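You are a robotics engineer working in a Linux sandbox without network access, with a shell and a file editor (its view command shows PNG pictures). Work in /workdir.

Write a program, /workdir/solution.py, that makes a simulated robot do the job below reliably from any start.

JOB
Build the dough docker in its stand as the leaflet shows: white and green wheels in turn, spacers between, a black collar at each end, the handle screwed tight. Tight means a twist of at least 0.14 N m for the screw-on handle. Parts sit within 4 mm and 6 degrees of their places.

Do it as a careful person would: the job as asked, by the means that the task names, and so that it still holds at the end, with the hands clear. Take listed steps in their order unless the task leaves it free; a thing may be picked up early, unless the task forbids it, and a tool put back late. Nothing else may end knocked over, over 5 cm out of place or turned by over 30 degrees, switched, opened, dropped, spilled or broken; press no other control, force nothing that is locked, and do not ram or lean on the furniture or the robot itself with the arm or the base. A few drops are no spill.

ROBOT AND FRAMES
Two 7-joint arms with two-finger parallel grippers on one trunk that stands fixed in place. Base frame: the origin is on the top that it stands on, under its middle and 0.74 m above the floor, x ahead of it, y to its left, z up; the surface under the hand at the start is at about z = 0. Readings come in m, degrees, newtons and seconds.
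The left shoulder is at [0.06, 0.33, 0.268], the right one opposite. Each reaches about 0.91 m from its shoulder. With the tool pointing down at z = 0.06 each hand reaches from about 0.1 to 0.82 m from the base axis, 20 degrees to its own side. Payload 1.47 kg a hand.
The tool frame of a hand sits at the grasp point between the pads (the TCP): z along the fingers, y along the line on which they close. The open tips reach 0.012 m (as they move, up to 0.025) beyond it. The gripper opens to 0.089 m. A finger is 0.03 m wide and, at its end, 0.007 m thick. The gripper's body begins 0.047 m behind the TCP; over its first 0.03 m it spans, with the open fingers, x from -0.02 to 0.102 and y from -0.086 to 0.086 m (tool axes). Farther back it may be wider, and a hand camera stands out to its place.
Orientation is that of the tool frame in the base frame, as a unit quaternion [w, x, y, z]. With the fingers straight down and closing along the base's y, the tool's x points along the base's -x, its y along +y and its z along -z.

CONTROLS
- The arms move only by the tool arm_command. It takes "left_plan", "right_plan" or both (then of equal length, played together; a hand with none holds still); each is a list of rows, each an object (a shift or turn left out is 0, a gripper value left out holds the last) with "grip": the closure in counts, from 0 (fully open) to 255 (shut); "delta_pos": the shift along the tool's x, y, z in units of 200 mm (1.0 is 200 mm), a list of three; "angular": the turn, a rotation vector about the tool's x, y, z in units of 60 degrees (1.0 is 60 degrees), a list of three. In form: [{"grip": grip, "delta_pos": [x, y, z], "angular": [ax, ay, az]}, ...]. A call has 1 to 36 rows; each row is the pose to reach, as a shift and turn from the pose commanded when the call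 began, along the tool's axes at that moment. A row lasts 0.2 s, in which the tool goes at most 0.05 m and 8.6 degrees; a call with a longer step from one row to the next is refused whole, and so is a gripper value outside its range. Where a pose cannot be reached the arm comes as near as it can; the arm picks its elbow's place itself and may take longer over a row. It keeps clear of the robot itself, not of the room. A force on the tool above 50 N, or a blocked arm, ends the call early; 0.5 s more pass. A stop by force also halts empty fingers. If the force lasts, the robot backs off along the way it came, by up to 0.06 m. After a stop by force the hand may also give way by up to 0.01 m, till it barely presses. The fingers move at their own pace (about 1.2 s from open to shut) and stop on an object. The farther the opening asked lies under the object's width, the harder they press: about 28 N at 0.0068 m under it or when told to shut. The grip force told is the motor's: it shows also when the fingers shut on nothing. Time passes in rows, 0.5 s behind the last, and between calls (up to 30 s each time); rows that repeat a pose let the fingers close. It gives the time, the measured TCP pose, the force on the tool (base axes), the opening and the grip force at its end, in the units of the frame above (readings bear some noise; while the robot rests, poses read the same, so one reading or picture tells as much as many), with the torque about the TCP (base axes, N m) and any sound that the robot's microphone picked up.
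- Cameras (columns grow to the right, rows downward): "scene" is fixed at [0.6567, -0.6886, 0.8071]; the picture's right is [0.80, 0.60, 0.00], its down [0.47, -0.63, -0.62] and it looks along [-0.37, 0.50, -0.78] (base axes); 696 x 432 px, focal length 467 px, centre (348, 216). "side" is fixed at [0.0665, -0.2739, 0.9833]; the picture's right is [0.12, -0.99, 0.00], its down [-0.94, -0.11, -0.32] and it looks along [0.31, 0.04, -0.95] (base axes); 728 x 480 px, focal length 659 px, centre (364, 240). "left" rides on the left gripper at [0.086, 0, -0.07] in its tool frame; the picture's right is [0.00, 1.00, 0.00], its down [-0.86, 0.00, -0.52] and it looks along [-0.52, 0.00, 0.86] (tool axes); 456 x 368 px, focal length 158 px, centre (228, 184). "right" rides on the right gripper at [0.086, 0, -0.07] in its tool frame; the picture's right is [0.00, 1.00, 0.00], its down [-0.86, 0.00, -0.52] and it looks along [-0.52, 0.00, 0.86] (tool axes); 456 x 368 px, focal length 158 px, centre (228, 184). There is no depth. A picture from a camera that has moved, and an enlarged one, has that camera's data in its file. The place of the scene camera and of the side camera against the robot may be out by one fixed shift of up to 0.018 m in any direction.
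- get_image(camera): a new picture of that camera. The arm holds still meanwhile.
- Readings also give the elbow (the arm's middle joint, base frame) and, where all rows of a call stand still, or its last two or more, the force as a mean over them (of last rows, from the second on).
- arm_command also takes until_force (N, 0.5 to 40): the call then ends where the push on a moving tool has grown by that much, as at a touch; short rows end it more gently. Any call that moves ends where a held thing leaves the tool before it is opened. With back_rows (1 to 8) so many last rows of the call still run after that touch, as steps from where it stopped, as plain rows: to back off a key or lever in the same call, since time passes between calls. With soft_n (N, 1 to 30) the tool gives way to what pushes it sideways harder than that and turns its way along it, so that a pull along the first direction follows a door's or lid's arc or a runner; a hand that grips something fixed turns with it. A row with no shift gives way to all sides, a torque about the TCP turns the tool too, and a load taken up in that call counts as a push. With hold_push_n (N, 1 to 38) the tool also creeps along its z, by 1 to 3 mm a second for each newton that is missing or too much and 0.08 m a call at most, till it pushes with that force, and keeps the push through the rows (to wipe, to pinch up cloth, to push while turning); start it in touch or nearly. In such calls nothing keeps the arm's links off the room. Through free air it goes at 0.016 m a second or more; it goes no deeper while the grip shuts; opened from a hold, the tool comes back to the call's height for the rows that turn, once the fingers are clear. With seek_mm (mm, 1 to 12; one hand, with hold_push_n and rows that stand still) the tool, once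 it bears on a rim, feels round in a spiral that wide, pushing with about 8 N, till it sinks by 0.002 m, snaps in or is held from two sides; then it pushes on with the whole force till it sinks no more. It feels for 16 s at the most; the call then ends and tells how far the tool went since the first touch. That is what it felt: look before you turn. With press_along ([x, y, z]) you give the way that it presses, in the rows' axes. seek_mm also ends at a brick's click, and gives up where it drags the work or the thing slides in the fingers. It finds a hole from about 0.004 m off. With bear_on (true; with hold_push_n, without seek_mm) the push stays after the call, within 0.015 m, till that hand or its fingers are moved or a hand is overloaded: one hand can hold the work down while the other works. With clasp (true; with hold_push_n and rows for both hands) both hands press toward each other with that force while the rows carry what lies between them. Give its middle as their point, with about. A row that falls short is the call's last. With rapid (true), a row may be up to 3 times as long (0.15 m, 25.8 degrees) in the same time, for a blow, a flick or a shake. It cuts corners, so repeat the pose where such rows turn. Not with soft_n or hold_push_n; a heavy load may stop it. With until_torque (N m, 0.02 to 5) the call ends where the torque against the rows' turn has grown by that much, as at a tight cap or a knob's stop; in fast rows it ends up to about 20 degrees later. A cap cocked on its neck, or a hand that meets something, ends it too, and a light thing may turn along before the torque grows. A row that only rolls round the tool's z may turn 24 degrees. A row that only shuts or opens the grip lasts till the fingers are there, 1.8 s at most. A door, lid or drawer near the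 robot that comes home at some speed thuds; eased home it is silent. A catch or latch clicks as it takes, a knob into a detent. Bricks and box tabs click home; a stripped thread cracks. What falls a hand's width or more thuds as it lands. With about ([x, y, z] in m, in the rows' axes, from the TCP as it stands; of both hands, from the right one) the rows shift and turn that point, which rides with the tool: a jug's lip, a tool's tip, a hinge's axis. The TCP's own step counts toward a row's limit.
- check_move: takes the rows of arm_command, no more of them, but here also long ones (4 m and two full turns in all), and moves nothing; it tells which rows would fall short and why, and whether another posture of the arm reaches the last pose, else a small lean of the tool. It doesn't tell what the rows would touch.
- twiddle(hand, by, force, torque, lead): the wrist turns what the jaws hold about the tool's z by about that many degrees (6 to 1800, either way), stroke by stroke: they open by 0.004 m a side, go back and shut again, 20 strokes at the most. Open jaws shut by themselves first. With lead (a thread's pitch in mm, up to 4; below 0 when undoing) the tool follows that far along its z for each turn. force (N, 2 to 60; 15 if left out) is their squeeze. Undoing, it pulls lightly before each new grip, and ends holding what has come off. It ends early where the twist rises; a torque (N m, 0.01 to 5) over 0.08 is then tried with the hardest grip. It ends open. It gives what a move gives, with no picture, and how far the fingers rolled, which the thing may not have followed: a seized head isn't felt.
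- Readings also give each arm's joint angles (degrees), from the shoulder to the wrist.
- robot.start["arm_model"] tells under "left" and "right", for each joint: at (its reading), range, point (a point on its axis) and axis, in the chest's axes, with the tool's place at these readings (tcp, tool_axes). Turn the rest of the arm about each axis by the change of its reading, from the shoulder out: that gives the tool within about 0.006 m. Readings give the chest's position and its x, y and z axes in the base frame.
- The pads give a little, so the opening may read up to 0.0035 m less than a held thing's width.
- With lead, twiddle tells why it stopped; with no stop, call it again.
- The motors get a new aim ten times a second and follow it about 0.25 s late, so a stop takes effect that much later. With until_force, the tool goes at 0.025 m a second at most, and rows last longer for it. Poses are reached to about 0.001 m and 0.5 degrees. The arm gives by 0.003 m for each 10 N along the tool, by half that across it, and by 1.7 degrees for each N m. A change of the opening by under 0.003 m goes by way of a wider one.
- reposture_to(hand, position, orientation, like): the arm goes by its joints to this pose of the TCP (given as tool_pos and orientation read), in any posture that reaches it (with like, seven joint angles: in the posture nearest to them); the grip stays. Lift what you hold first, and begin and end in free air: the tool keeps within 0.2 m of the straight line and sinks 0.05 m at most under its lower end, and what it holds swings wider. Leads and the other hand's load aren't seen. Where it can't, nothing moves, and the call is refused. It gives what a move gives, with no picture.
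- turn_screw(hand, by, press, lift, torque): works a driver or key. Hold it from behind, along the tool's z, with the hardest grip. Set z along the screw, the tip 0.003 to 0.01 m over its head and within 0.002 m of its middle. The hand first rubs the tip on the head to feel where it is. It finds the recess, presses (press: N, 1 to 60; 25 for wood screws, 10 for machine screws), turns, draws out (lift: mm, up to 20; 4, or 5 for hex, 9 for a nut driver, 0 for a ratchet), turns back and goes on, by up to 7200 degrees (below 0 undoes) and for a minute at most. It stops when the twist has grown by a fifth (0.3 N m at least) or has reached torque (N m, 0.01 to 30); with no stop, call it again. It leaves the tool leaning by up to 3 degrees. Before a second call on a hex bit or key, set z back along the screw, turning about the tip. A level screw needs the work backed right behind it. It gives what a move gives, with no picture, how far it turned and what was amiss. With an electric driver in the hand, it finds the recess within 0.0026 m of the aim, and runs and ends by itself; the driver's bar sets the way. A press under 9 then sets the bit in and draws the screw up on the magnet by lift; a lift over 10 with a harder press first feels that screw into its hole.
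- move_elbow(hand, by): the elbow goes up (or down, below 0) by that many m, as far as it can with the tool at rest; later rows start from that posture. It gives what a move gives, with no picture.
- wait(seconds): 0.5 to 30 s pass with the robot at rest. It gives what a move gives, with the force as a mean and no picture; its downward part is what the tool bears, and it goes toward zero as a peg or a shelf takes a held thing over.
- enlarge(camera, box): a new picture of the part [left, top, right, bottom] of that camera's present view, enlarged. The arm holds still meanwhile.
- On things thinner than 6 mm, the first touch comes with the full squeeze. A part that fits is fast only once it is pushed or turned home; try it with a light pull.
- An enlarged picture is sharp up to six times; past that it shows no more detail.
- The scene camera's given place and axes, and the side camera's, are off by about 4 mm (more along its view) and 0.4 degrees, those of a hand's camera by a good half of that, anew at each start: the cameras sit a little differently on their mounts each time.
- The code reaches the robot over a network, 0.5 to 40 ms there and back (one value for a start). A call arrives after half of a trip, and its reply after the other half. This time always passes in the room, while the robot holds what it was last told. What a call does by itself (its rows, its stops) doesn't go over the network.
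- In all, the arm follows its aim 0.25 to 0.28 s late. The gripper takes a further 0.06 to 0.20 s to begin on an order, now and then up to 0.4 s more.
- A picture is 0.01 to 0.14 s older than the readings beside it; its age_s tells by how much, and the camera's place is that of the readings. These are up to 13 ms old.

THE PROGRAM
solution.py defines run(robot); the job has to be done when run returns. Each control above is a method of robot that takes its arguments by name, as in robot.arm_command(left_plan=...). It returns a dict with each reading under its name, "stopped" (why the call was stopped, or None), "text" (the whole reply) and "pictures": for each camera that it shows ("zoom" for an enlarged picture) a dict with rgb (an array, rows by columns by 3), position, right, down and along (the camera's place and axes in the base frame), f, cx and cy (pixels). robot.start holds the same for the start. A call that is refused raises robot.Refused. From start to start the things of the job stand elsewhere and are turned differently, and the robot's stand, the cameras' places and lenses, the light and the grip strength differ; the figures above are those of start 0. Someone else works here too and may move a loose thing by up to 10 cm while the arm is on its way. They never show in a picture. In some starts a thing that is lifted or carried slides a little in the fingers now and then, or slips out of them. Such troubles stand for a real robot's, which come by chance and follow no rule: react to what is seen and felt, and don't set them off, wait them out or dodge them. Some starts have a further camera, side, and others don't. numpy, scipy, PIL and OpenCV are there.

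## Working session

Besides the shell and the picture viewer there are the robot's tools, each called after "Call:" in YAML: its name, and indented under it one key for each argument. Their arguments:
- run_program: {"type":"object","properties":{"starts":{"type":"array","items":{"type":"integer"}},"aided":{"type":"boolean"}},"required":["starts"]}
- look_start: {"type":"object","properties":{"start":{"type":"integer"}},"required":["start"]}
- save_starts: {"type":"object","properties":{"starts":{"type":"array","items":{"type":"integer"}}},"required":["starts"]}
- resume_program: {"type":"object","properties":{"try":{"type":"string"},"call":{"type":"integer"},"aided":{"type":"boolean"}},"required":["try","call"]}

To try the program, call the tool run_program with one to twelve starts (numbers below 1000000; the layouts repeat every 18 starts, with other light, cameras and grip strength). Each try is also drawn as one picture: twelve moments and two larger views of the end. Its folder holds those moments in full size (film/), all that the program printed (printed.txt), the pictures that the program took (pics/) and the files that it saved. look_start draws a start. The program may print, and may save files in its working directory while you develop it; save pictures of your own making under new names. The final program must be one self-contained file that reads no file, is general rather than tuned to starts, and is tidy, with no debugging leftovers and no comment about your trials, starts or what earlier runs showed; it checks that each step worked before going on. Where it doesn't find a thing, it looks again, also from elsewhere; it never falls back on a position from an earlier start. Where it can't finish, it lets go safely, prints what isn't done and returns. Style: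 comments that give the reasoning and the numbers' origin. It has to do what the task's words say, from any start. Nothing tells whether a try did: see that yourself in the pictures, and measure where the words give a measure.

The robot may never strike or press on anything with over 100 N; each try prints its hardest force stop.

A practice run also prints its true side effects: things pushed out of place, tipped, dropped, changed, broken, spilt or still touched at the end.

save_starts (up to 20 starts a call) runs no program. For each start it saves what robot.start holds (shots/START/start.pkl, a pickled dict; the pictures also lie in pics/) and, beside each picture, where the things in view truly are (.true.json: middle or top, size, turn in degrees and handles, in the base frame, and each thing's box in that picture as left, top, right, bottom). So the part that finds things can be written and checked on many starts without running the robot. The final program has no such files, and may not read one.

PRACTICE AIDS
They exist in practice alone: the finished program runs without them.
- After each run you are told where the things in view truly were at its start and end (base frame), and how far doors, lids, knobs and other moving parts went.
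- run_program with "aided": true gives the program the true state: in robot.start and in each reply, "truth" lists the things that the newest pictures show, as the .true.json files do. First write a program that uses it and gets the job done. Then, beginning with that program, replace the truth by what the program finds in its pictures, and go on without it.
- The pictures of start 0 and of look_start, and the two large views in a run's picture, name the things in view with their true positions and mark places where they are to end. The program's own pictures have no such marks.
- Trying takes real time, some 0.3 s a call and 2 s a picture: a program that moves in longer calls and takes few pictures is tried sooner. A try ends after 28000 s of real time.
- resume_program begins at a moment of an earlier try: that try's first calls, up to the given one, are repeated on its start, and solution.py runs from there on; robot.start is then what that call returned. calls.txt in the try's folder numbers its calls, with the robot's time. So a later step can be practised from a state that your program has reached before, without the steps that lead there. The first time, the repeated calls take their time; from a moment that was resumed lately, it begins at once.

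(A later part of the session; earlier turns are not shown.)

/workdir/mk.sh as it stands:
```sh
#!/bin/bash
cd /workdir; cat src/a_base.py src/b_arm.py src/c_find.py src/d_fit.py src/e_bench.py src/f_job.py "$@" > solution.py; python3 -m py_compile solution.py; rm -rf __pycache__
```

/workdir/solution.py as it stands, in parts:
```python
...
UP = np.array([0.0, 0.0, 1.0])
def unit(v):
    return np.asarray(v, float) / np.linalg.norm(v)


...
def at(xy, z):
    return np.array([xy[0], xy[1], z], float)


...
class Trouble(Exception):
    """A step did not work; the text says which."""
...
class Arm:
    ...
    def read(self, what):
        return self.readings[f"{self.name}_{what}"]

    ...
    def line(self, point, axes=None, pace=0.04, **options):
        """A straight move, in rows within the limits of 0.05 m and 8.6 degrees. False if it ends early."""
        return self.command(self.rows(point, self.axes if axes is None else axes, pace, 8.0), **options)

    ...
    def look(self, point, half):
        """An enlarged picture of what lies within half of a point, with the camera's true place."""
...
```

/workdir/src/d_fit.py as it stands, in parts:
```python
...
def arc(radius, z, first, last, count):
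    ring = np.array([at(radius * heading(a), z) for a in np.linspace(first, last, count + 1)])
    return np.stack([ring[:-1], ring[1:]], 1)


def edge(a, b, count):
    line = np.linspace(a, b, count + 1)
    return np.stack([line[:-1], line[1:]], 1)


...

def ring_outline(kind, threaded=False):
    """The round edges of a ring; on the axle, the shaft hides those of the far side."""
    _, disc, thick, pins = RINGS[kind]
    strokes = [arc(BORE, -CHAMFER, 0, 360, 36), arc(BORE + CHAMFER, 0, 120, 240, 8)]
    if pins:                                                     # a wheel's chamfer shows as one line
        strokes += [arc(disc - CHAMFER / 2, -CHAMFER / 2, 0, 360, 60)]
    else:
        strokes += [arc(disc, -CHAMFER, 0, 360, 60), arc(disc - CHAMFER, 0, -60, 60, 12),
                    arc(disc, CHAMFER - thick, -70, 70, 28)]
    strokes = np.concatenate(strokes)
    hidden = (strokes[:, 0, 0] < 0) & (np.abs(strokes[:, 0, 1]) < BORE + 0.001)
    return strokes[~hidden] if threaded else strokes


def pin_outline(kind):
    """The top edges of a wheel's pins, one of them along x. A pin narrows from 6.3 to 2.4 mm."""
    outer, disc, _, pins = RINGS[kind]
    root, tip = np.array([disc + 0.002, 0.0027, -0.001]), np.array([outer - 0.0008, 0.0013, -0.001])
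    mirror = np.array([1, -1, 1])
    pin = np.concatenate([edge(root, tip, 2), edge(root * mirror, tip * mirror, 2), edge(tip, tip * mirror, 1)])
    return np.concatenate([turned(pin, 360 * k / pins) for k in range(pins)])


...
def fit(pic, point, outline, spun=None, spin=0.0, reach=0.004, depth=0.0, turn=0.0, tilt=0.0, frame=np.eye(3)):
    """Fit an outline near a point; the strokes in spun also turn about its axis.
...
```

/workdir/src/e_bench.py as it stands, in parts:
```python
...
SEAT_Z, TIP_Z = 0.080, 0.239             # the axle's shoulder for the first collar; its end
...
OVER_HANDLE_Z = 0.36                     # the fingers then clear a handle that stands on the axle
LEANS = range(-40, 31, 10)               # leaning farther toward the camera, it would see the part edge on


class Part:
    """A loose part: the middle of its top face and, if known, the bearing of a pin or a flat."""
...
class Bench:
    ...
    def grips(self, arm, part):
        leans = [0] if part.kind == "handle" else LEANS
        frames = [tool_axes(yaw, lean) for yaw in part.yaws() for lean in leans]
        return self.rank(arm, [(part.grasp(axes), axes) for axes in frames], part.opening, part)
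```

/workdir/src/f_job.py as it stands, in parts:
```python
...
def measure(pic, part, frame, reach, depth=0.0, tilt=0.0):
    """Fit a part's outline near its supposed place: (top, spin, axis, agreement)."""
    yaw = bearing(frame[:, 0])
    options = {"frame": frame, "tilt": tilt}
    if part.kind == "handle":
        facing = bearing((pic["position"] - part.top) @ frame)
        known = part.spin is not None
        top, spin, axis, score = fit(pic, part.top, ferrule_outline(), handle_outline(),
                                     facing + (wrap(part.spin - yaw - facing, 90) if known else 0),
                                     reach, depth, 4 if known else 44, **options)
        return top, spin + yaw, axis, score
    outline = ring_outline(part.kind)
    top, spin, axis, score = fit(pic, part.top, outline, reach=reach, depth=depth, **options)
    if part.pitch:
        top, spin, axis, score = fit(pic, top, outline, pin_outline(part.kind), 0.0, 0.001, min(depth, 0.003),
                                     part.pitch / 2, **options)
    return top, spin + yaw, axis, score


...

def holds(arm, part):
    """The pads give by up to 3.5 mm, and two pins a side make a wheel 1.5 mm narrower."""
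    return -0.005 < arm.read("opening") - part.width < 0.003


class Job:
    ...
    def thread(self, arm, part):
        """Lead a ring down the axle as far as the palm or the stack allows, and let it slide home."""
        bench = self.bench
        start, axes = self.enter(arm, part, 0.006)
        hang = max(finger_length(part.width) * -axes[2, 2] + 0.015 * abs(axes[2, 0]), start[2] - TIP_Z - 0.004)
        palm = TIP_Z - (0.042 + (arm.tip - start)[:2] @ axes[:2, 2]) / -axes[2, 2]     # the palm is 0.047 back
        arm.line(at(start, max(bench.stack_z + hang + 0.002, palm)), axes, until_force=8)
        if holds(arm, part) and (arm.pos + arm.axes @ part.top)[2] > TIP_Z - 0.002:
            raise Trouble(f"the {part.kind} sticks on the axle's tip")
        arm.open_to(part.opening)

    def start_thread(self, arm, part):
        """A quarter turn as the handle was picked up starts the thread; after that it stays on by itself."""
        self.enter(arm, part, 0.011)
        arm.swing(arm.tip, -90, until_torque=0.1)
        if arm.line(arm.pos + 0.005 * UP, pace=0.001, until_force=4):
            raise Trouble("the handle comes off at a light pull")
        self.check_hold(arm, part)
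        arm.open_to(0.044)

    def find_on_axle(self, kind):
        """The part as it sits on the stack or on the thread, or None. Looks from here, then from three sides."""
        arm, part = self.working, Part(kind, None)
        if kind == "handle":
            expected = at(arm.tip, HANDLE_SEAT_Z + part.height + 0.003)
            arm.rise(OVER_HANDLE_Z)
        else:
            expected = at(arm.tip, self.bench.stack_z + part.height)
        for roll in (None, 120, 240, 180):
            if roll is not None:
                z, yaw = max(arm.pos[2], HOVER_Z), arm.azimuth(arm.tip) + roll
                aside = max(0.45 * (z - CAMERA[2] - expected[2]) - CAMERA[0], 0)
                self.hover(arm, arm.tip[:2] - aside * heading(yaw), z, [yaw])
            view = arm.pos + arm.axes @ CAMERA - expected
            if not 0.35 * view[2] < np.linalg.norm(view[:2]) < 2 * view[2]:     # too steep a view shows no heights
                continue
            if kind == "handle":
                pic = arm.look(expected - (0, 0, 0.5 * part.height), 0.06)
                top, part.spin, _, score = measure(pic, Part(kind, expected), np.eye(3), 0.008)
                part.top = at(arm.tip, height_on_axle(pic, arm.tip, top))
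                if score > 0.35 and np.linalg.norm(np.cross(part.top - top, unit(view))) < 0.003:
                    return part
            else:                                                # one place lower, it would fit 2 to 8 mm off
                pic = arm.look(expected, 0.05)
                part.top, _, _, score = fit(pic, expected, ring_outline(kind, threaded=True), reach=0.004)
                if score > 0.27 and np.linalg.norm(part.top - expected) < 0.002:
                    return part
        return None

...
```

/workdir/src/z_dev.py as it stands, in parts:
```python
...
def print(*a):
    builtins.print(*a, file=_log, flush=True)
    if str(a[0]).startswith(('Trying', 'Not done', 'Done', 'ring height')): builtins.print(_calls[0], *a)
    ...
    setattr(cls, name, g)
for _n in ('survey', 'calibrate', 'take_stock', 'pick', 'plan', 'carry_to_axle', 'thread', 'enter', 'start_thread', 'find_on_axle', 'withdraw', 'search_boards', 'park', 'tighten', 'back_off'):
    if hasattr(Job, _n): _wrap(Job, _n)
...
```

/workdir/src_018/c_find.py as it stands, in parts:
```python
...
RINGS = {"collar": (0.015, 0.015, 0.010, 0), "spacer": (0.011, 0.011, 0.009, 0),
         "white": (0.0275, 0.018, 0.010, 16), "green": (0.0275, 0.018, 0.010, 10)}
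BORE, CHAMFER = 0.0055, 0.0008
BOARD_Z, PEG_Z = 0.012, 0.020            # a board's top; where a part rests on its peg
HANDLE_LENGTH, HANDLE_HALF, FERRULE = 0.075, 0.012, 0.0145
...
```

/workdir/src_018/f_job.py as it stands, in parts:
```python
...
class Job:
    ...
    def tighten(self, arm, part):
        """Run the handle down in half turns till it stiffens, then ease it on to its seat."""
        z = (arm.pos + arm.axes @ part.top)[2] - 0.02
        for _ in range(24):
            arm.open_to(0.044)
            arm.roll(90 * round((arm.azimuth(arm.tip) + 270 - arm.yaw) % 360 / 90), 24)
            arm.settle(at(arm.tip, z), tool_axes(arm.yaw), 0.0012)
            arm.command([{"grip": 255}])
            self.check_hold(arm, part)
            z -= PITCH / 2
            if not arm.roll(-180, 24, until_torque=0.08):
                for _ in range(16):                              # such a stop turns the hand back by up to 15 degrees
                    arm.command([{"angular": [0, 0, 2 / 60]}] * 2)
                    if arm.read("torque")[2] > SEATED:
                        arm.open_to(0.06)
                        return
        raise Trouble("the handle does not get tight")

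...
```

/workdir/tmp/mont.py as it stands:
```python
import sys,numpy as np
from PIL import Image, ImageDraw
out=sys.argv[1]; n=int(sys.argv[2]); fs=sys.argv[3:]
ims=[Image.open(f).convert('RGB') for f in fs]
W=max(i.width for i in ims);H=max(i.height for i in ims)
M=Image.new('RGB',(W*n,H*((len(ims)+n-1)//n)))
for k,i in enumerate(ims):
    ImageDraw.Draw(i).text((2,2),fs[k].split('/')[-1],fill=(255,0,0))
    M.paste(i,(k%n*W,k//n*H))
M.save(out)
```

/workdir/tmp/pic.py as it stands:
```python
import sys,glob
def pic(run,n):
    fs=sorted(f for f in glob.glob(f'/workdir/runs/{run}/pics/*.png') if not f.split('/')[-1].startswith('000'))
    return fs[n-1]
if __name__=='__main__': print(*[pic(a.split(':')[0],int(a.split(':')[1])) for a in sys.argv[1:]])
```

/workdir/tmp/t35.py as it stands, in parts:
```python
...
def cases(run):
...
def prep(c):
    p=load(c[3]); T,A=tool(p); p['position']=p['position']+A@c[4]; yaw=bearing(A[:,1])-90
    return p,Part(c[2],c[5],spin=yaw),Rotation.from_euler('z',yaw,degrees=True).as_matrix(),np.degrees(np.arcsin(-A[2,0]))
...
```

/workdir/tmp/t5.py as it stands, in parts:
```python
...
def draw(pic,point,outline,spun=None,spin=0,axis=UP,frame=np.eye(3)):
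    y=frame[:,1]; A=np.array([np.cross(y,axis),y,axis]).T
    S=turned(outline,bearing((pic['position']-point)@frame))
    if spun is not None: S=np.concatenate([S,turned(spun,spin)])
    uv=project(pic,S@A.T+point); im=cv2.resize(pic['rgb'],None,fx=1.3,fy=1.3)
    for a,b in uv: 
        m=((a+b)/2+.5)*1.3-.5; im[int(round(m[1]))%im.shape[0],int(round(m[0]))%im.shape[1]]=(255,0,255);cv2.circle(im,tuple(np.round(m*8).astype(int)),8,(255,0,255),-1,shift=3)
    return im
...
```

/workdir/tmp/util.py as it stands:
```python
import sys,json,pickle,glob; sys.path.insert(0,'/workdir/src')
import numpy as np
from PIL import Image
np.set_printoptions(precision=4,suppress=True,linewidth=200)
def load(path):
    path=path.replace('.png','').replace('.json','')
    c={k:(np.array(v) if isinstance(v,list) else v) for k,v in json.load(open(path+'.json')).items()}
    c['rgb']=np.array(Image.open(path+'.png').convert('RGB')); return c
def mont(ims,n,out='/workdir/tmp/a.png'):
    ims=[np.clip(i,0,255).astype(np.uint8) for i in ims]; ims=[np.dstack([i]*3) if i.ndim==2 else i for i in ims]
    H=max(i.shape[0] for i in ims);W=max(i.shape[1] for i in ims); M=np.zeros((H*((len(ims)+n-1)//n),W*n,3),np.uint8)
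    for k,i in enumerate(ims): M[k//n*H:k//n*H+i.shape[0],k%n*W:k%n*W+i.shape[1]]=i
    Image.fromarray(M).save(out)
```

```bash
cd /workdir; python3 tmp/mont.py tmp/m.png 3 $(python3 tmp/pic.py 022_start148:10 022_start148:18 022_start148:34 022_start152:10 022_start157:18 022_start159:26); python3 -c "
from PIL import Image
i=Image.open('tmp/m.png'); print(i.size)"
```

```text
(1368, 736)
```

View /workdir/tmp/m.png

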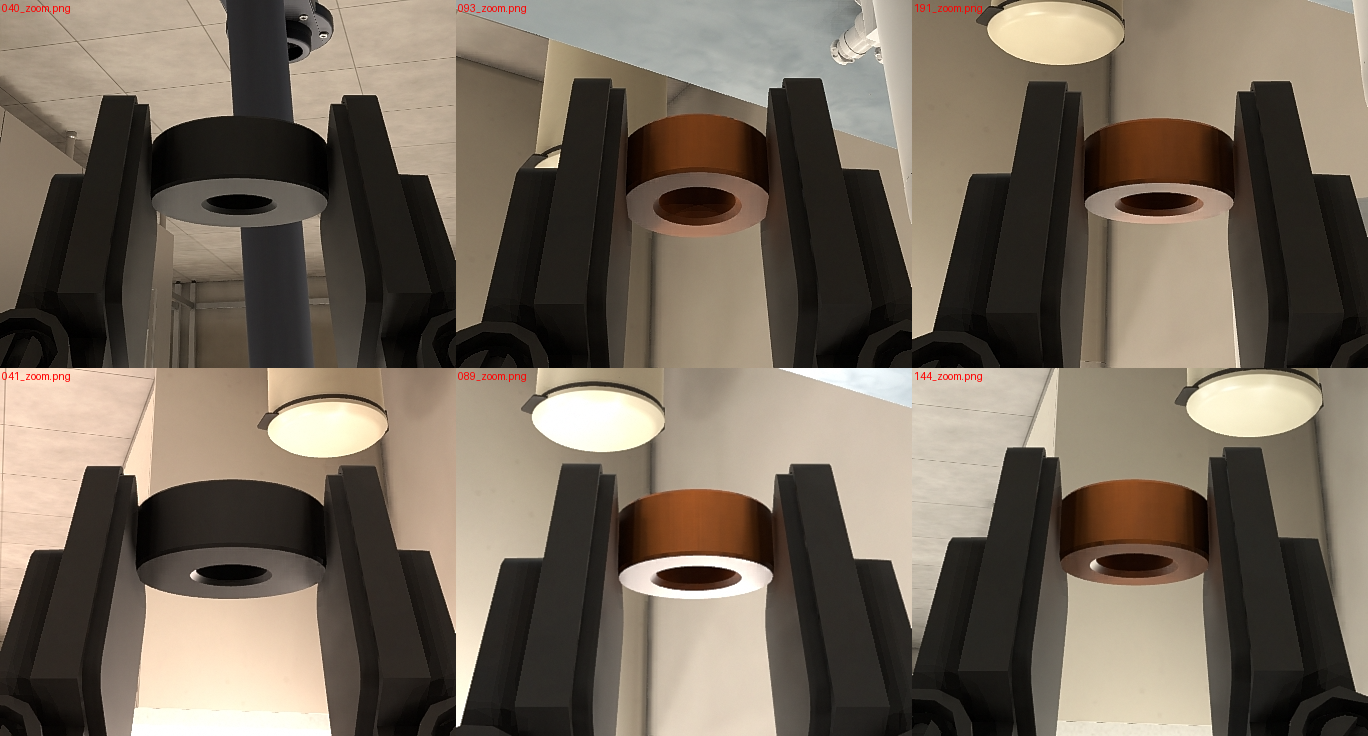

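```bash
cd /workdir; cat tmp/dev.py; echo ------; cat tmp/t37.py; echo ------; cat tmp/t5.py; cat runs/022_start157/pics/089_zoom.json
```

```text
from util import *
import os
exec(''.join(open(f'/workdir/src/{n}.py').read() for n in('a_base','b_arm','c_find','d_fit','e_bench','f_job')))
_z=open('/workdir/src/z_dev.py').read(); exec(_z[_z.index('def _dump'):_z.index('def _wrap')])
class R:
    def __init__(s,k): s.start=pickle.load(open(f'/workdir/shots/{k%18}/start.pkl','rb'))
def state(run,call):
    fs=sorted(glob.glob(f'/workdir/runs/{run}/state_*.pkl'),key=lambda f:int(f.split('_')[-1][:-4]))
    f=[f for f in fs if int(f.split('_')[-1][:-4])<=call][-1]
    return _load(R(int(run.split('start')[1])),pickle.load(open(f,'rb')))
------
from t35 import *
def one(c):
    p,seen,fr,lean=prep(c); t=time.time()
    a=measure(p,seen,fr,0.008,depth=0.012,tilt=8); t=time.time()-t
    return c[0],c[1],c[2],round(lean),((a[0]-c[5])@fr*1000).round(1),round(a[3],2),round(np.degrees(np.arcsin((a[2]@fr)[0])),1),round(t,1)
if __name__=='__main__':
    C=cases('018')+cases('020')+[c for c in cases('019') if c[2]=='handle']
    R_=Pool(4).map(one,C); O=pickle.load(open('t35_old.pkl','rb'))
    print('time',np.mean([r[-1] for r in R_]),np.max([r[-1] for r in R_]),'gain',np.mean([r[5]-o[5] for r,o in zip(R_,O)]))
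    for r,o in zip(R_,O):
        if np.linalg.norm(r[4]-o[4])>1.2: print(*r[:7],'was',*o[4:7])
    for k in RINGS:
        for lean in (10,0,-30):
            a=np.array([np.r_[r[4],r[5],r[6]] for r in R_ if r[2]==k and abs(r[3]-lean)<(5 if lean>=0 else 15)])
            if len(a): print(k,lean,len(a),np.median(a,0),np.percentile(a,[5,95],axis=0).round(2).tolist())
------
from util import *
exec(''.join(open(f'/workdir/src/{n}.py').read() for n in('a_base','c_find','d_fit')))
import time
def draw(pic,point,outline,spun=None,spin=0,axis=UP,frame=np.eye(3)):
    y=frame[:,1]; A=np.array([np.cross(y,axis),y,axis]).T
    S=turned(outline,bearing((pic['position']-point)@frame))
    if spun is not None: S=np.concatenate([S,turned(spun,spin)])
    uv=project(pic,S@A.T+point); im=cv2.resize(pic['rgb'],None,fx=1.3,fy=1.3)
    for a,b in uv: 
        m=((a+b)/2+.5)*1.3-.5; im[int(round(m[1]))%im.shape[0],int(round(m[0]))%im.shape[1]]=(255,0,255);cv2.circle(im,tuple(np.round(m*8).astype(int)),8,(255,0,255),-1,shift=3)
    return im
def tool(pic):
    y=pic['right']; x=-0.856*pic['down']-0.517*pic['along']; z=np.cross(x,y); A=np.array([x,y,z]).T
    return pic['position']-A@[.086,0,-.07],A
if __name__=='__main__':
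  ims=[]
  for k in (4,6,8,11):
    p=load(f'../runs/005_start0/pics/{k:03d}_zoom'); t0=time.time()
    r=fit(p,np.array([.342,-.229,.239]),tip_outline(),reach=.012); print(r,time.time()-t0); ims.append(draw(p,r[0],tip_outline()))
  for kind,k0,P in (('collar',5,(0.545,-0.443)),('white',23,(0.253,-0.146)),('spacer',41,(0.494,-0.416)),('green',59,(0.524,-0.349))):
    pins=RINGS[kind][3]; O=ring_outline(kind); S=pin_outline(kind) if pins else None
    for dk in (0,3,7,10):
        p=load(f'../runs/006_start0/pics/{k0+dk:03d}_zoom'); t0=time.time(); T,A=tool(p)
        if dk==0:
            r=fit(p,at(P,.03),O,reach=.01,depth=.006); F=np.eye(3)
            if pins: r=fit(p,r[0],O,S,reach=.001,depth=.003,turn=180/pins)
            print(kind,(r[0]-at(P,.03))*1000,r[1:],time.time()-t0)
        else:
            F=A*[1,-1,-1]; O=ring_outline(kind,dk==10)
            r=fit(p,T+A@[0,0,.012],O,reach=.008,depth=.012,tilt=8,frame=F)
            if pins: r=fit(p,r[0],O,S,reach=.001,depth=.003,turn=180/pins,tilt=8,frame=F)
            print('   ',(r[0]-T)@A*1000,r[1],r[2]@F,r[3],time.time()-t0)
        ims.append(draw(p,r[0],O,S,r[1],r[2],F))
  mont(ims,4)
{"position": [0.3699, -0.1086, 0.3386], "right": [0.9658, -0.2592, 0.0016], "down": [-0.1275, -0.469, 0.874], "along": [-0.2258, -0.8442, -0.486], "f": 868.3, "cx": 225.3, "cy": 5.4, "age_s": 0.046}
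```

```bash
cd /workdir; cat tmp/t35.py; cat tmp/util.py
```

```text
from dev import *
from t5 import tool
import re,time
from multiprocessing import Pool
def nums(s): return [float(x) for x in re.findall(r'-?\d+\.?\d*(?:e-?\d+)?',s)]
def cases(run):
    out=[]
    for f in sorted(glob.glob(f'/workdir/runs/{run}_*/log.txt')):
        L=open(f).read().split('\n'); shift={}; fs=sorted(g for g in glob.glob(f.replace('log.txt','pics/*.png')) if '/000_' not in g)
        for i,l in enumerate(L):
            if l.startswith('>> calibrate'): who=l.split()[-1]
            if l.startswith('   tip '): shift[who]=np.array(nums(l.split('shift')[1]))/1000
            if l.startswith('>> carry_to_axle'):
                j=i+1
                while j<len(L) and 'enlarge' not in L[j] and not L[j].startswith(('>>','!!')): j+=1
                if j>=len(L) or 'enlarge' not in L[j]: continue
                v=nums(L[j+1]); out.append((f.split('/')[-2],int(L[j].split('#')[1]),l.split()[-1],fs[int(L[j].split('#')[1])-1],shift[l.split()[2]],np.array(v[:3])-np.array(v[3:6])/1000,v[3:6],v[-2]))
    return out
def prep(c):
    p=load(c[3]); T,A=tool(p); p['position']=p['position']+A@c[4]; yaw=bearing(A[:,1])-90
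    return p,Part(c[2],c[5],spin=yaw),Rotation.from_euler('z',yaw,degrees=True).as_matrix(),np.degrees(np.arcsin(-A[2,0]))
def one(c):
    p,seen,fr,lean=prep(c); t=time.time()
    a=measure(p,seen,fr,0.008,depth=0.012,tilt=8); t=time.time()-t
    b=measure(p,seen,fr,0.001,depth=0.002,tilt=2)
    return c[0],c[1],c[2],round(lean),((a[0]-c[5])@fr*1000).round(1),round(a[3],2),round(np.degrees(np.arcsin((a[2]@fr)[0])),1),((b[0]-c[5])@fr*1000).round(1),round(b[3],2),round(np.degrees(np.arcsin((b[2]@fr)[0])),1),round(t,1)
if __name__=='__main__':
    C=cases('018')+cases('020')+[c for c in cases('019') if c[2]=='handle']
    R_=Pool(8).map(one,C); pickle.dump(R_,open('t35.pkl','wb')); print(len(R_))
    for r in R_:
        if r[2]!='handle' and (np.linalg.norm(r[4])>3 or r[8]>r[5]+0.03): print(*r)
    for r in R_:
        if r[2]=='handle': print(*r)
import sys,json,pickle,glob; sys.path.insert(0,'/workdir/src')
import numpy as np
from PIL import Image
np.set_printoptions(precision=4,suppress=True,linewidth=200)
def load(path):
    path=path.replace('.png','').replace('.json','')
    c={k:(np.array(v) if isinstance(v,list) else v) for k,v in json.load(open(path+'.json')).items()}
    c['rgb']=np.array(Image.open(path+'.png').convert('RGB')); return c
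def mont(ims,n,out='/workdir/tmp/a.png'):
    ims=[np.clip(i,0,255).astype(np.uint8) for i in ims]; ims=[np.dstack([i]*3) if i.ndim==2 else i for i in ims]
    H=max(i.shape[0] for i in ims);W=max(i.shape[1] for i in ims); M=np.zeros((H*((len(ims)+n-1)//n),W*n,3),np.uint8)
    for k,i in enumerate(ims): M[k//n*H:k//n*H+i.shape[0],k%n*W:k%n*W+i.shape[1]]=i
    Image.fromarray(M).save(out)
```

```bash
cd /workdir/tmp; cat > t38.py <<'E'
from t35 import *
from t5 import draw
def shallow(kind,threaded=False):
    _,disc,thick,pins=RINGS[kind]
    return np.concatenate([arc(BORE+CHAMFER,0,0,360,36),arc(BORE,-CHAMFER,120,240,10),arc(disc-CHAMFER,0,0,360,60),arc(disc,-CHAMFER,-70,70,16),arc(disc,CHAMFER-thick,-80,80,32)]
       +[edge([0,s*disc,-0.002],[0,s*disc,0.002-thick],4) for s in (-1,1)])
C=[c for c in cases('022') if c[2] in ('collar','spacer')]
seen=set(); ims=[]
for c in C:
    p,s,fr,lean=prep(c)
    if lean<5: continue
    key=(c[0],c[2],round(lean,-1))
    if key in seen or lean>33: continue
    seen.add(key)
    v=p['position']-s.top; e=np.degrees(np.arcsin(v[2]/np.linalg.norm(v)))
    out=[]
    for O in (ring_outline(c[2]),shallow(c[2])):
        r=fit(p,s.top,O,reach=.008,depth=.012,tilt=8,frame=fr)
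        out+=[((r[0]-s.top)@fr*1000).round(1),round(r[3],2),round(np.degrees(np.arcsin((r[2]@fr)[0])),1)]
    r=fit(p,s.top,O,reach=.016,depth=.018,tilt=32,frame=fr)
    out+=[((r[0]-s.top)@fr*1000).round(1),round(r[3],2),round(np.degrees(np.arcsin((r[2]@fr)[0])),1)]
    print(*c[:3],round(lean),round(e),*out)
    if lean>15: ims.append(draw(p,r[0],O,axis=r[2],frame=fr)[60:360,130:470])
mont(ims,4)
E
python3 t38.py
```

```text
022_start144 18 spacer 20 25 [ 0.7 -0.6  0. ] 0.48 -4.0 [-1.1 -0.8  1. ] 0.55 -0.8 [-1.1 -0.8  1. ] 0.55 -0.8
022_start144 34 spacer 10 34 [-0.5  1.1  0.3] 0.52 -2.0 [-1.   1.   0.7] 0.55 -1.2 [-1.   1.   0.7] 0.55 -1.2
022_start148 10 collar 29 16 [ 0.4 -0.1 -0.1] 0.41 -2.8 [-2.5 -0.1  0.8] 0.58 0.0 [-2.5 -0.1  0.8] 0.58 0.0
022_start148 18 spacer 20 25 [ 0.7  0.3 -0.6] 0.42 -4.0 [-1.1  0.3  0.4] 0.56 -0.8 [-1.1  0.3  0.4] 0.56 -0.8
022_start148 34 spacer 30 15 [ 8.4  1.8 -2.1] 0.44 2.8 [-3.8  1.6  1. ] 0.59 0.0 [-3.8  1.6  1. ] 0.59 0.0
022_start152 10 collar 30 16 [-5.   1.2  1.8] 0.36 -0.8 [-3.7  1.   1.2] 0.55 0.0 [-3.7  1.   1.2] 0.55 0.0
022_start157 18 spacer 30 16 [ 5.4 -1.2 -0.7] 0.42 -0.8 [-3.8 -1.4  1.1] 0.55 0.0 [-3.8 -1.4  1.1] 0.55 0.0
022_start159 26 spacer 30 16 [ 8.8 -0.1 -1.7] 0.41 2.8 [-3.8 -0.   1.7] 0.59 0.0 [-3.8 -0.   1.7] 0.59 0.0
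022_start161 18 spacer 30 16 [ 4.8 -0.8 -0.2] 0.43 -0.8 [-5.  -0.8  1.8] 0.54 0.0 [-5.  -0.8  1.8] 0.54 0.0
```

View /workdir/tmp/a.png

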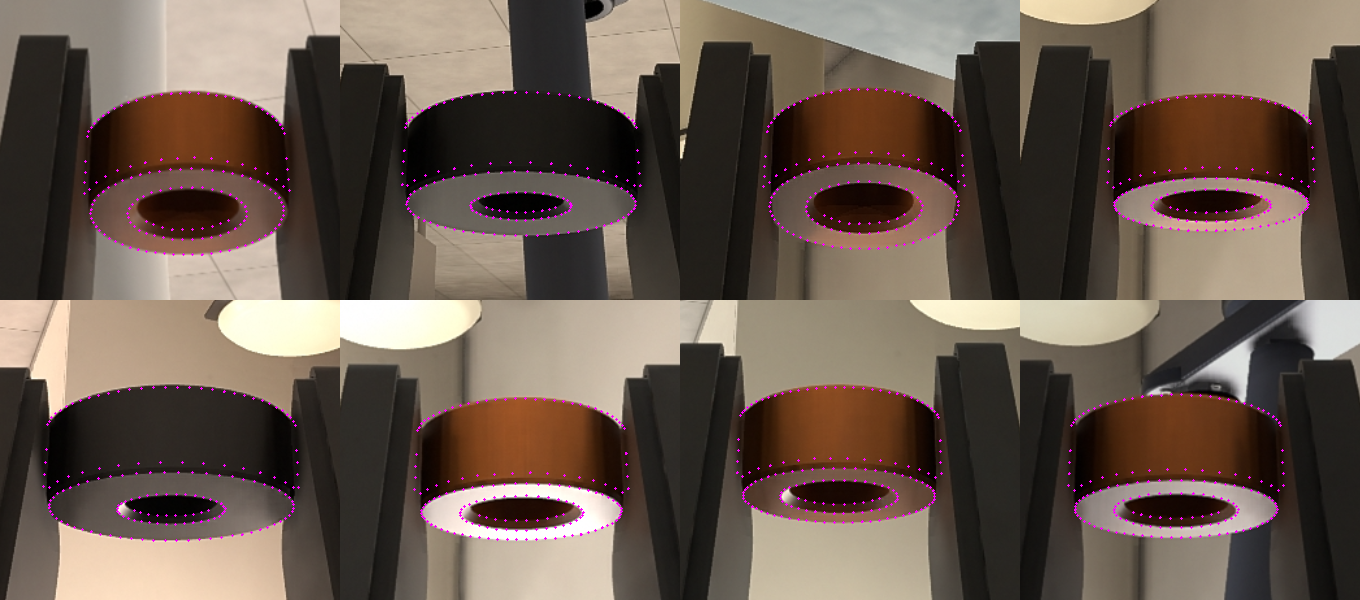

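```bash
cd /workdir/tmp; cat > t39.py <<'E'
from t35 import *
def shallow(kind,c,cb,B=BORE):
    _,disc,thick,pins=RINGS[kind]
    return np.concatenate([arc(B+cb,0,0,360,36),arc(B,-cb,120,240,10),arc(disc-c,0,0,360,60),arc(disc,-c,-70,70,16),arc(disc,c-thick,-80,80,32)]
       +[edge([0,s*disc,-0.002],[0,s*disc,0.002-thick],4) for s in (-1,1)])
C=[c for c in cases('022') if c[2] in ('collar','spacer')]
seen=set(); D=[]
for c in C:
    p,s,fr,lean=prep(c)
    key=(c[0],c[2],round(lean,-1))
    if lean<5 or key in seen or lean>33: continue
    seen.add(key); D.append((c,p,s,fr,lean))
for ch,cb,B in ((.8,.8,5.5),(.6,.8,5.5),(.5,.8,5.5),(.4,.8,5.5),(.5,.6,5.5),(.5,1.,5.5),(.5,1.,5.3),(.5,.8,5.3),(.5,1.2,5.2)):
    X=[];S=[]
    for c,p,s,fr,lean in D:
        r=fit(p,s.top,shallow(c[2],ch/1000,cb/1000,B/1000),reach=.004,depth=.006,tilt=4,frame=fr)
        X.append(((r[0]-s.top)@fr*1000)[0]); S.append(r[3])
    print(ch,cb,B,np.round(X,1),np.round(S,2),np.mean(S).round(3))
E
python3 t39.py
```

```text
0.8 0.8 5.5 [-1.1 -1.  -2.5 -1.1 -3.8 -3.7 -3.8 -3.8 -5. ] [0.55 0.55 0.58 0.56 0.59 0.55 0.55 0.59 0.54] 0.56
0.6 0.8 5.5 [-0.2 -0.4 -0.4 -0.7 -1.5 -1.7 -0.9 -1.7 -1.4] [0.62 0.61 0.65 0.62 0.63 0.59 0.6  0.62 0.58] 0.611
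0.5 0.8 5.5 [ 0.3  0.6 -0.1 -0.1  0.4 -1.7 -0.1 -0.9  0.2] [0.65 0.63 0.67 0.64 0.65 0.62 0.64 0.65 0.62] 0.641
0.4 0.8 5.5 [ 1.1  0.8  0.4  0.6  1.3 -1.4  1.3  0.   0.5] [0.66 0.64 0.66 0.63 0.66 0.64 0.66 0.65 0.64] 0.647
0.5 0.6 5.5 [ 0.3  0.6  0.4 -0.2  0.4 -1.5 -0.1 -0.9 -0.9] [0.64 0.62 0.65 0.59 0.62 0.6  0.63 0.61 0.61] 0.618
0.5 1.0 5.5 [ 0.5  1.   0.4  0.3  0.5 -1.6 -0.1 -0.8 -0. ] [0.61 0.59 0.62 0.57 0.59 0.58 0.57 0.6  0.57] 0.589
0.5 1.0 5.3 [ 0.3  0.6 -0.1 -0.1  0.5 -1.6  0.6 -0.8  0.3] [0.62 0.61 0.64 0.61 0.62 0.59 0.61 0.62 0.61] 0.613
0.5 0.8 5.3 [ 0.8  0.1 -0.1 -0.1  0.2 -1.7 -0.6 -0.8 -0.3] [0.65 0.62 0.66 0.61 0.65 0.61 0.65 0.63 0.64] 0.637
0.5 1.2 5.2 [ 0.3  0.1  0.4  0.3 -0.1 -1.5 -0.1 -0.3 -0. ] [0.6  0.6  0.61 0.58 0.59 0.57 0.57 0.6  0.56] 0.587
```

```bash
cd /workdir/tmp; cat > t40.py <<'E'
from t35 import *
c_=0.0005
def shallow(kind,e):
    _,disc,thick,pins=RINGS[kind]; B=BORE; cb=CHAMFER; c=c_
    return np.concatenate([arc(B+cb,0,0,360,36),arc(B,-cb,120,240,10),arc(disc-c,0,0,360,60),arc(disc,-c,-70,70,16),arc(disc,c-thick,-80,80,32)])
def old(kind,e,c=0.0008):
    _,disc,thick,pins=RINGS[kind]
    return np.concatenate([arc(BORE,-CHAMFER,0,360,36),arc(BORE+CHAMFER,0,120,240,8),arc(disc,-c,0,360,60),arc(disc-c,0,-60,60,12),arc(disc,c-thick,-70,70,28)])
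def old5(kind,e): return old(kind,e,c_)
def generic(kind,e):
    _,disc,thick,pins=RINGS[kind]; B=BORE; cb=CHAMFER; c=c_
    h=np.degrees(np.arccos(min(np.tan(e),1)))
    return np.concatenate([arc(B+cb,0,0,360,28),arc(B,-cb,h,360-h,24),arc(disc-c,0,0,360,48),arc(disc,-c,h-180,180-h,32),arc(disc,c-thick,-75,75,28)])
V=(old,old5,shallow,generic)
def one(c):
    p,s,fr,lean=prep(c); v=p['position']-s.top; e=np.arcsin(v[2]/np.linalg.norm(v)); out=[]
    for O in V:
        r=fit(p,s.top,O(c[2],e),reach=.008,depth=.012,tilt=8,frame=fr)
        out.append(np.r_[(r[0]-s.top)@fr*1000,r[3],np.degrees(np.arcsin((r[2]@fr)[0]))])
    return c[0],c[1],c[2],round(lean,-1),np.array(out)
if __name__=='__main__':
    C=[c for r in ('018','020','022') for c in cases(r) if c[2] in ('collar','spacer') and not (c[0]=='022_start152' and c[1]>10) and not (c[0]=='022_start157' and c[1]>18)]
    R_=Pool(2).map(one,C); pickle.dump(R_,open('t40.pkl','wb'))
    for k in ('collar','spacer'):
        for lean in sorted({r[3] for r in R_}):
            a=np.array([r[4] for r in R_ if r[2]==k and r[3]==lean])
            if len(a):
                print(k,lean,len(a))
                for i,O in enumerate(V): print('   %8s'%O.__name__,'med',np.median(a[:,i],0).round(2),'sd',a[:,i].std(0).round(2),'min score',a[:,i,3].min().round(2))
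E
time python3 t40.py
```

```text
collar -40.0 3
        old med [0.11 1.93 1.5  0.57 3.2 ] sd [0.12 1.45 0.62 0.01 0.75] min score 0.55
       old5 med [0.06 1.93 0.9  0.57 3.6 ] sd [0.14 1.43 0.42 0.01 1.18] min score 0.56
    shallow med [-0.02  1.92  2.99  0.54  2.  ] sd [0.07 1.38 0.99 0.   0.38] min score 0.54
    generic med [-0.07  1.92  2.99  0.53  2.  ] sd [0.11 1.44 0.57 0.   0.68] min score 0.53
collar -30.0 8
        old med [-0.28 -0.65  0.15  0.6  -2.8 ] sd [0.87 0.92 1.04 0.04 2.7 ] min score 0.55
       old5 med [-0.27 -0.64  0.    0.61 -0.8 ] sd [0.88 0.94 0.83 0.04 2.68] min score 0.56
    shallow med [-0.96 -0.64  1.75  0.53 -3.6 ] sd [1.1  0.95 1.54 0.04 1.82] min score 0.48
    generic med [-0.73 -0.63  1.17  0.54 -2.2 ] sd [0.95 0.93 1.07 0.03 2.57] min score 0.49
collar 0.0 31
        old med [-0.58  0.13  0.42  0.56 -1.2 ] sd [0.57 1.03 1.11 0.02 0.37] min score 0.54
       old5 med [ 0.28  0.14  0.    0.61 -0.8 ] sd [0.63 1.03 1.12 0.03 0.29] min score 0.54
    shallow med [ 0.16  0.14  0.    0.6  -0.4 ] sd [0.58 1.03 1.13 0.02 0.39] min score 0.57
    generic med [ 0.16  0.14  0.21  0.61 -0.8 ] sd [0.6  1.03 1.12 0.02 0.37] min score 0.58
collar 10.0 2
        old med [ 0.03  0.22  0.17  0.52 -2.  ] sd [0.42 0.6  0.17 0.01 0.  ] min score 0.5
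       old5 med [ 0.65  0.22 -0.17  0.6  -0.8 ] sd [0.89 0.6  0.17 0.02 0.  ] min score 0.58
    shallow med [ 0.59  0.22 -0.17  0.61 -0.8 ] sd [0.45 0.6  0.17 0.01 0.  ] min score 0.61
    generic med [ 0.79  0.22 -0.35  0.61 -0.8 ] sd [0.65 0.6  0.   0.   0.  ] min score 0.6
collar 30.0 2
        old med [-2.32  0.53  0.85  0.39 -1.8 ] sd [2.71 0.63 0.93 0.03 1.  ] min score 0.36
       old5 med [-1.66  0.43  0.73  0.5  -0.4 ] sd [1.6  0.54 0.49 0.02 0.4 ] min score 0.48
    shallow med [-0.91  0.38  0.41  0.65  0.  ] sd [0.79 0.49 0.24 0.02 0.  ] min score 0.63
    generic med [-0.88  0.43  0.41  0.6   0.  ] sd [0.81 0.54 0.24 0.02 0.  ] min score 0.59
spacer -40.0 4
        old med [0.54 0.2  0.3  0.62 4.  ] sd [1.24 1.33 0.61 0.01 0.98] min score 0.59
       old5 med [0.49 0.2  0.3  0.62 3.4 ] sd [1.24 1.33 0.86 0.02 0.85] min score 0.6
    shallow med [0.3  0.23 2.84 0.55 1.6 ] sd [1.14 1.37 0.44 0.01 1.46] min score 0.53
    generic med [0.3  0.19 1.95 0.57 2.  ] sd [1.17 1.41 0.64 0.01 1.68] min score 0.54
spacer -30.0 9
        old med [-0.3  -0.74  0.88  0.64 -0.  ] sd [0.66 1.03 0.86 0.02 2.6 ] min score 0.58
       old5 med [-0.15 -0.75  0.58  0.65  0.  ] sd [0.64 1.04 0.56 0.02 0.76] min score 0.6
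    shallow med [-0.69 -0.71  2.35  0.56 -4.4 ] sd [0.79 1.04 1.39 0.02 3.56] min score 0.52
    generic med [-0.79 -0.67  2.9   0.56 -2.8 ] sd [0.7  1.03 1.37 0.01 1.69] min score 0.55
spacer -20.0 20
        old med [-0.42 -0.18  0.82  0.66  0.2 ] sd [0.76 1.07 0.68 0.02 0.59] min score 0.6
       old5 med [-0.14 -0.19  0.27  0.69  0.  ] sd [0.78 1.07 0.72 0.03 0.32] min score 0.62
    shallow med [-0.38 -0.22  0.83  0.6   0.  ] sd [0.81 1.06 0.74 0.03 0.41] min score 0.53
    generic med [-0.42 -0.18  0.83  0.62 -0.4 ] sd [0.78 1.07 0.67 0.03 0.32] min score 0.55
spacer 0.0 70
        old med [-0.44  0.    0.61  0.55 -2.  ] sd [0.64 0.92 0.68 0.02 0.44] min score 0.49
       old5 med [ 0.34 -0.    0.    0.61 -0.8 ] sd [0.62 0.93 0.67 0.03 0.36] min score 0.56
    shallow med [ 0.12 -0.01  0.    0.63 -0.8 ] sd [0.57 0.93 0.63 0.02 0.42] min score 0.57
    generic med [ 0.13 -0.02  0.    0.62 -0.8 ] sd [0.55 0.92 0.6  0.03 0.36] min score 0.57
spacer 10.0 27
        old med [-0.25  0.4   0.34  0.52 -2.  ] sd [2.45 1.   1.72 0.02 0.87] min score 0.48
       old5 med [ 0.82  0.36  0.    0.62 -0.8 ] sd [2.36 1.02 1.63 0.02 0.82] min score 0.56
    shallow med [ 0.34  0.44  0.    0.62 -0.8 ] sd [2.35 1.02 1.64 0.02 0.92] min score 0.58
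    generic med [ 0.34  0.36  0.    0.61 -0.8 ] sd [2.42 1.01 1.69 0.02 0.93] min score 0.56
spacer 20.0 2
        old med [ 0.71 -0.12 -0.32  0.45 -4.  ] sd [0.02 0.44 0.32 0.03 0.  ] min score 0.42
       old5 med [ 0.4  -0.13  0.06  0.56 -0.8 ] sd [0.01 0.45 0.32 0.03 0.  ] min score 0.53
    shallow med [ 0.06 -0.18  0.19  0.65  0.  ] sd [0.19 0.49 0.19 0.01 0.  ] min score 0.64
    generic med [ 0.06 -0.18  0.19  0.62  0.  ] sd [0.19 0.49 0.19 0.01 0.  ] min score 0.61
spacer 30.0 4
        old med [ 6.88 -0.5  -1.2   0.43  1.  ] sd [1.76 1.15 0.75 0.01 1.8 ] min score 0.41
       old5 med [ 1.66 -0.45 -0.    0.45 -0.4 ] sd [2.44 1.12 0.63 0.04 0.4 ] min score 0.43
    shallow med [-0.78 -0.45  0.41  0.66  0.  ] sd [0.34 1.14 0.35 0.02 0.  ] min score 0.63
    generic med [-0.47 -0.45  0.33  0.61  0.  ] sd [0.57 1.12 0.42 0.02 0.35] min score 0.57
real	3m44.322s
user	7m12.265s
sys	0m2.654s
```

```bash
cd /workdir/tmp; cat > t41.py <<'E'
from t35 import *
def mk(c,sh):
    def f(kind):
        _,disc,thick,pins=RINGS[kind]
        b=[arc(BORE+CHAMFER,0,0,360,36),arc(BORE,-CHAMFER,120,240,10)] if sh else [arc(BORE,-CHAMFER,0,360,36),arc(BORE+CHAMFER,0,120,240,8)]
        return np.concatenate(b+[arc(disc-c[0],-c[1],0,360,60)])
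    return f
V=[mk((.0004,.0004),0),mk((.00025,.00025),0),mk((.0005,0),0),mk((.00025,.00025),1),mk((.0005,0),1)]
def one(c):
    p,s,fr,lean=prep(c); out=[]
    for O in V:
        o=O(c[2]); r=fit(p,s.top,o,reach=.004,depth=.006,tilt=8,frame=fr); s1=r[3]
        r=fit(p,r[0],o,pin_outline(c[2]),0.0,0.001,0.003,s.pitch/2,frame=fr,tilt=8)
        out.append(np.r_[(r[0]-s.top)@fr*1000,s1,r[3],np.degrees(np.arcsin((r[2]@fr)[0]))])
    return c[0],c[1],c[2],round(lean,-1),np.array(out)
if __name__=='__main__':
    C=[c for r in ('020','022') for c in cases(r) if c[2] in ('white','green')]
    R_=Pool(2).map(one,C)
    for k in ('white','green'):
        for lean in sorted({r[3] for r in R_}):
            a=np.array([r[4] for r in R_ if r[2]==k and r[3]==lean])
            if len(a):
                print(k,lean,len(a))
                for i,O in enumerate(V): print('   ',i,'med',np.median(a[:,i],0).round(2),'sd',a[:,i].std(0).round(2),'min score',a[:,i,4].min().round(2))
E
time python3 t41.py
```

```text
white -20.0 1
    0 med [-1.03 -0.54  0.    0.49  0.47 -0.8 ] sd [0. 0. 0. 0. 0. 0.] min score 0.47
    1 med [-0.71 -0.55 -0.81  0.49  0.46 -2.  ] sd [0. 0. 0. 0. 0. 0.] min score 0.46
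    2 med [-0.98 -0.54  0.    0.5   0.48 -0.8 ] sd [0. 0. 0. 0. 0. 0.] min score 0.48
    3 med [-0.34 -0.55 -1.36  0.46  0.44 -0.4 ] sd [0. 0. 0. 0. 0. 0.] min score 0.44
    4 med [-0.97 -0.54 -0.    0.46  0.46 -0.8 ] sd [0. 0. 0. 0. 0. 0.] min score 0.46
white 0.0 43
    0 med [-0.19  0.19  0.4   0.51  0.47 -0.8 ] sd [0.47 1.15 0.46 0.01 0.01 0.59] min score 0.44
    1 med [ 0.49  0.2  -0.41  0.52  0.48 -0.8 ] sd [0.51 1.16 0.47 0.01 0.01 0.52] min score 0.45
    2 med [-0.42  0.14  0.61  0.52  0.48  0.  ] sd [0.47 1.15 0.48 0.02 0.01 0.24] min score 0.45
    3 med [ 0.65  0.1  -0.4   0.48  0.45  0.  ] sd [0.54 1.15 0.47 0.02 0.02 0.52] min score 0.41
    4 med [-0.42  0.09  0.6   0.48  0.45  0.  ] sd [0.47 1.15 0.47 0.02 0.02 0.27] min score 0.42
white 10.0 3
    0 med [ 0.75 -0.34 -0.32  0.54  0.48 -0.8 ] sd [0.63 0.46 0.41 0.01 0.01 0.5 ] min score 0.47
    1 med [ 1.17 -0.34 -0.48  0.57  0.5   0.  ] sd [0.63 0.45 0.36 0.   0.01 0.  ] min score 0.49
    2 med [-0.24 -0.25  0.48  0.56  0.5   0.  ] sd [0.5  0.46 0.23 0.   0.01 0.  ] min score 0.5
    3 med [ 1.42 -0.35 -0.8   0.52  0.47  0.  ] sd [0.49 0.45 0.34 0.02 0.02 0.38] min score 0.47
    4 med [-0.66 -0.25  0.48  0.53  0.48  0.  ] sd [0.57 0.44 0.34 0.02 0.02 0.  ] min score 0.47
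green -40.0 2
    0 med [-0.48 -0.54  2.99  0.58  0.63 -0.2 ] sd [0.19 0.61 0.6  0.01 0.01 0.6 ] min score 0.62
    1 med [-0.42 -0.54  2.54  0.57  0.63 -0.4 ] sd [0.15 0.62 0.45 0.01 0.01 0.4 ] min score 0.62
    2 med [-0.49 -0.55  3.14  0.58  0.62 -0.4 ] sd [0.19 0.61 0.75 0.01 0.01 0.4 ] min score 0.62
    3 med [-0.4  -0.54  2.69  0.43  0.51  0.8 ] sd [0.19 0.61 0.6  0.01 0.01 0.  ] min score 0.49
    4 med [-0.47 -0.54  3.29  0.43  0.52  0.4 ] sd [0.14 0.61 0.3  0.01 0.01 0.  ] min score 0.51
green -10.0 2
    0 med [ 0.04 -0.85  0.12  0.55  0.52 -1.4 ] sd [0.46 0.   0.12 0.01 0.01 0.6 ] min score 0.51
    1 med [ 0.66 -0.85 -0.73  0.54  0.51 -1.6 ] sd [0.38 0.   0.   0.01 0.   0.4 ] min score 0.51
    2 med [-0.02 -0.85  0.24  0.55  0.51 -0.8 ] sd [0.67 0.   0.24 0.02 0.01 0.  ] min score 0.51
    3 med [ 0.89 -0.85 -0.73  0.54  0.48 -0.4 ] sd [0.51 0.   0.   0.02 0.   0.4 ] min score 0.47
    4 med [ 0.16 -0.85  0.12  0.53  0.48 -0.4 ] sd [0.49 0.   0.12 0.01 0.01 0.4 ] min score 0.48
green 0.0 27
    0 med [-0.48  0.23  0.6   0.57  0.51 -1.2 ] sd [0.93 1.33 1.31 0.06 0.06 2.28] min score 0.22
    1 med [ 0.27  0.25 -0.02  0.58  0.52  0.  ] sd [0.9  1.34 1.45 0.07 0.06 2.22] min score 0.22
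    2 med [-0.76  0.22  1.    0.59  0.53  0.  ] sd [0.88 1.31 1.26 0.07 0.06 1.91] min score 0.22
    3 med [0.33 0.15 0.   0.56 0.5  0.  ] sd [1.07 1.33 1.33 0.06 0.06 2.38] min score 0.2
    4 med [-0.83  0.14  1.02  0.57  0.52  0.  ] sd [0.85 1.32 1.35 0.07 0.06 1.73] min score 0.2
green 10.0 4
    0 med [-0.36  0.09  0.32  0.63  0.56  0.8 ] sd [0.49 1.08 0.58 0.02 0.02 0.  ] min score 0.54
    1 med [ 0.56  0.11 -0.24  0.67  0.59  0.4 ] sd [0.09 1.08 0.27 0.02 0.02 0.4 ] min score 0.56
    2 med [-0.88  0.1   0.49  0.65  0.58  0.  ] sd [0.43 1.07 0.48 0.03 0.02 0.35] min score 0.54
    3 med [ 0.57  0.11 -0.33  0.62  0.56  0.  ] sd [0.37 1.09 0.41 0.   0.01 0.35] min score 0.55
    4 med [-1.    0.1   0.58  0.64  0.57  0.4 ] sd [0.08 1.11 0.35 0.02 0.01 0.4 ] min score 0.55
real	1m40.727s
user	3m3.070s
sys	0m1.116s
```

```bash
cd /workdir; python3 - <<'E'
import re
def sub(f,a,b):
    s=open(f).read(); assert s.count(a)==1,(f,a,s.count(a)); open(f,'w').write(s.replace(a,b))
s=open('src/d_fit.py').read()
i=s.index('def ring_outline'); j=s.index('def pin_outline')
s=s[:i]+'''def ring_outline(kind, view, threaded=False):
    """The round edges of a ring that show along a line of sight; on the axle, the shaft hides the far ones."""
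    _, disc, thick, pins = RINGS[kind]
    if pins or abs(unit(view)[2]) > 0.74:
        strokes = [arc(BORE, -CHAMFER, 0, 360, 36), arc(BORE + CHAMFER, 0, 120, 240, 8)]
        rim = [arc(disc, -BEVEL, 0, 360, 60), arc(disc - BEVEL, 0, -60, 60, 12)]
    else:                                # seen from under 48 degrees, the top face hides half of each chamfer
        strokes = [arc(BORE + CHAMFER, 0, 0, 360, 36), arc(BORE, -CHAMFER, 120, 240, 10)]
        rim = [arc(disc - BEVEL, 0, 0, 360, 60), arc(disc, -BEVEL, -70, 70, 16)]
    if pins:                             # a wheel's bevel shows as one line, and the pins hide its foot
        strokes += [arc(disc - 0.0004, -0.0004, 0, 360, 60)]
    else:
        strokes += rim + [arc(disc, BEVEL - thick, -75, 75, 30)]
    strokes = np.concatenate(strokes)
    hidden = (strokes[:, 0, 0] < 0) & (np.abs(strokes[:, 0, 1]) < BORE + 0.001)
    return strokes[~hidden] if threaded else strokes


'''+s[j:]
open('src/d_fit.py','w').write(s)
sub('src/c_find.py','BORE, CHAMFER = 0.0055, 0.0008\n','BORE, CHAMFER, BEVEL = 0.0055, 0.0008, 0.0005       # a bore\'s radius, the cut on its edge and that on a rim\n')
sub('src/e_bench.py','LEANS = range(-40, 31, 10)               # leaning farther toward the camera, it would see the part edge on\n','')
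sub('src/e_bench.py','''        leans = [0] if part.kind == "handle" else LEANS
''','''        """The hand may lean to get clear, but only so far toward the camera that it still sees the part's face."""
        leans = [0] if part.kind == "handle" else range(-40, 11 if part.pitch else 31, 10)
''')
sub('src/f_job.py','    outline = ring_outline(part.kind)\n','    outline = ring_outline(part.kind, part.top - pic["position"])\n')
sub('src/f_job.py','''        if arm.line(arm.pos + 0.005 * UP, pace=0.001, until_force=4):
            raise Trouble("the handle comes off at a light pull")
''','')
sub('src/f_job.py','''            else:                                                # one place lower, it would fit 2 to 8 mm off
                pic = arm.look(expected, 0.05)
                part.top, _, _, score = fit(pic, expected, ring_outline(kind, threaded=True), reach=0.004)
                if score > 0.27 and np.linalg.norm(part.top - expected) < 0.002:
                    return part
''','''            elif ring_offset(arm, kind, expected) < 0.002:       # one place lower, it would fit 2 to 8 mm off
                return Part(kind, expected)
''')
sub('src/f_job.py','''def holds(arm, part):''','''def ring_offset(arm, kind, top):
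    """How far a ring round the axle is seen from where it should be; a poor fit counts as far."""
    pic = arm.look(top, 0.05)
    seen, _, _, score = fit(pic, top, ring_outline(kind, top - pic["position"], threaded=True), reach=0.004)
    return np.linalg.norm(seen - top) if score > 0.27 else np.inf


def holds(arm, part):''')
sub('src/f_job.py','''        if holds(arm, part) and (arm.pos + arm.axes @ part.top)[2] > TIP_Z - 0.002:
            raise Trouble(f"the {part.kind} sticks on the axle's tip")
''','''        z = (arm.pos + arm.axes @ part.top)[2]
        if holds(arm, part) and (z > TIP_Z - 0.002 or ring_offset(arm, part.kind, at(arm.tip, z)) > 0.004):
            raise Trouble(f"the {part.kind} is not round the axle")
''')
E
sed -i "s/'thread', 'enter'/'thread', 'enter'/" src/z_dev.py; ./mk.sh src/z_dev.py; grep -n "ring_outline\|LEANS" solution.py
```

```text
450:def ring_outline(kind, view, threaded=False):
712:    outline = ring_outline(part.kind, part.top - pic["position"])
729:    seen, _, _, score = fit(pic, top, ring_outline(kind, top - pic["position"], threaded=True), reach=0.004)
```

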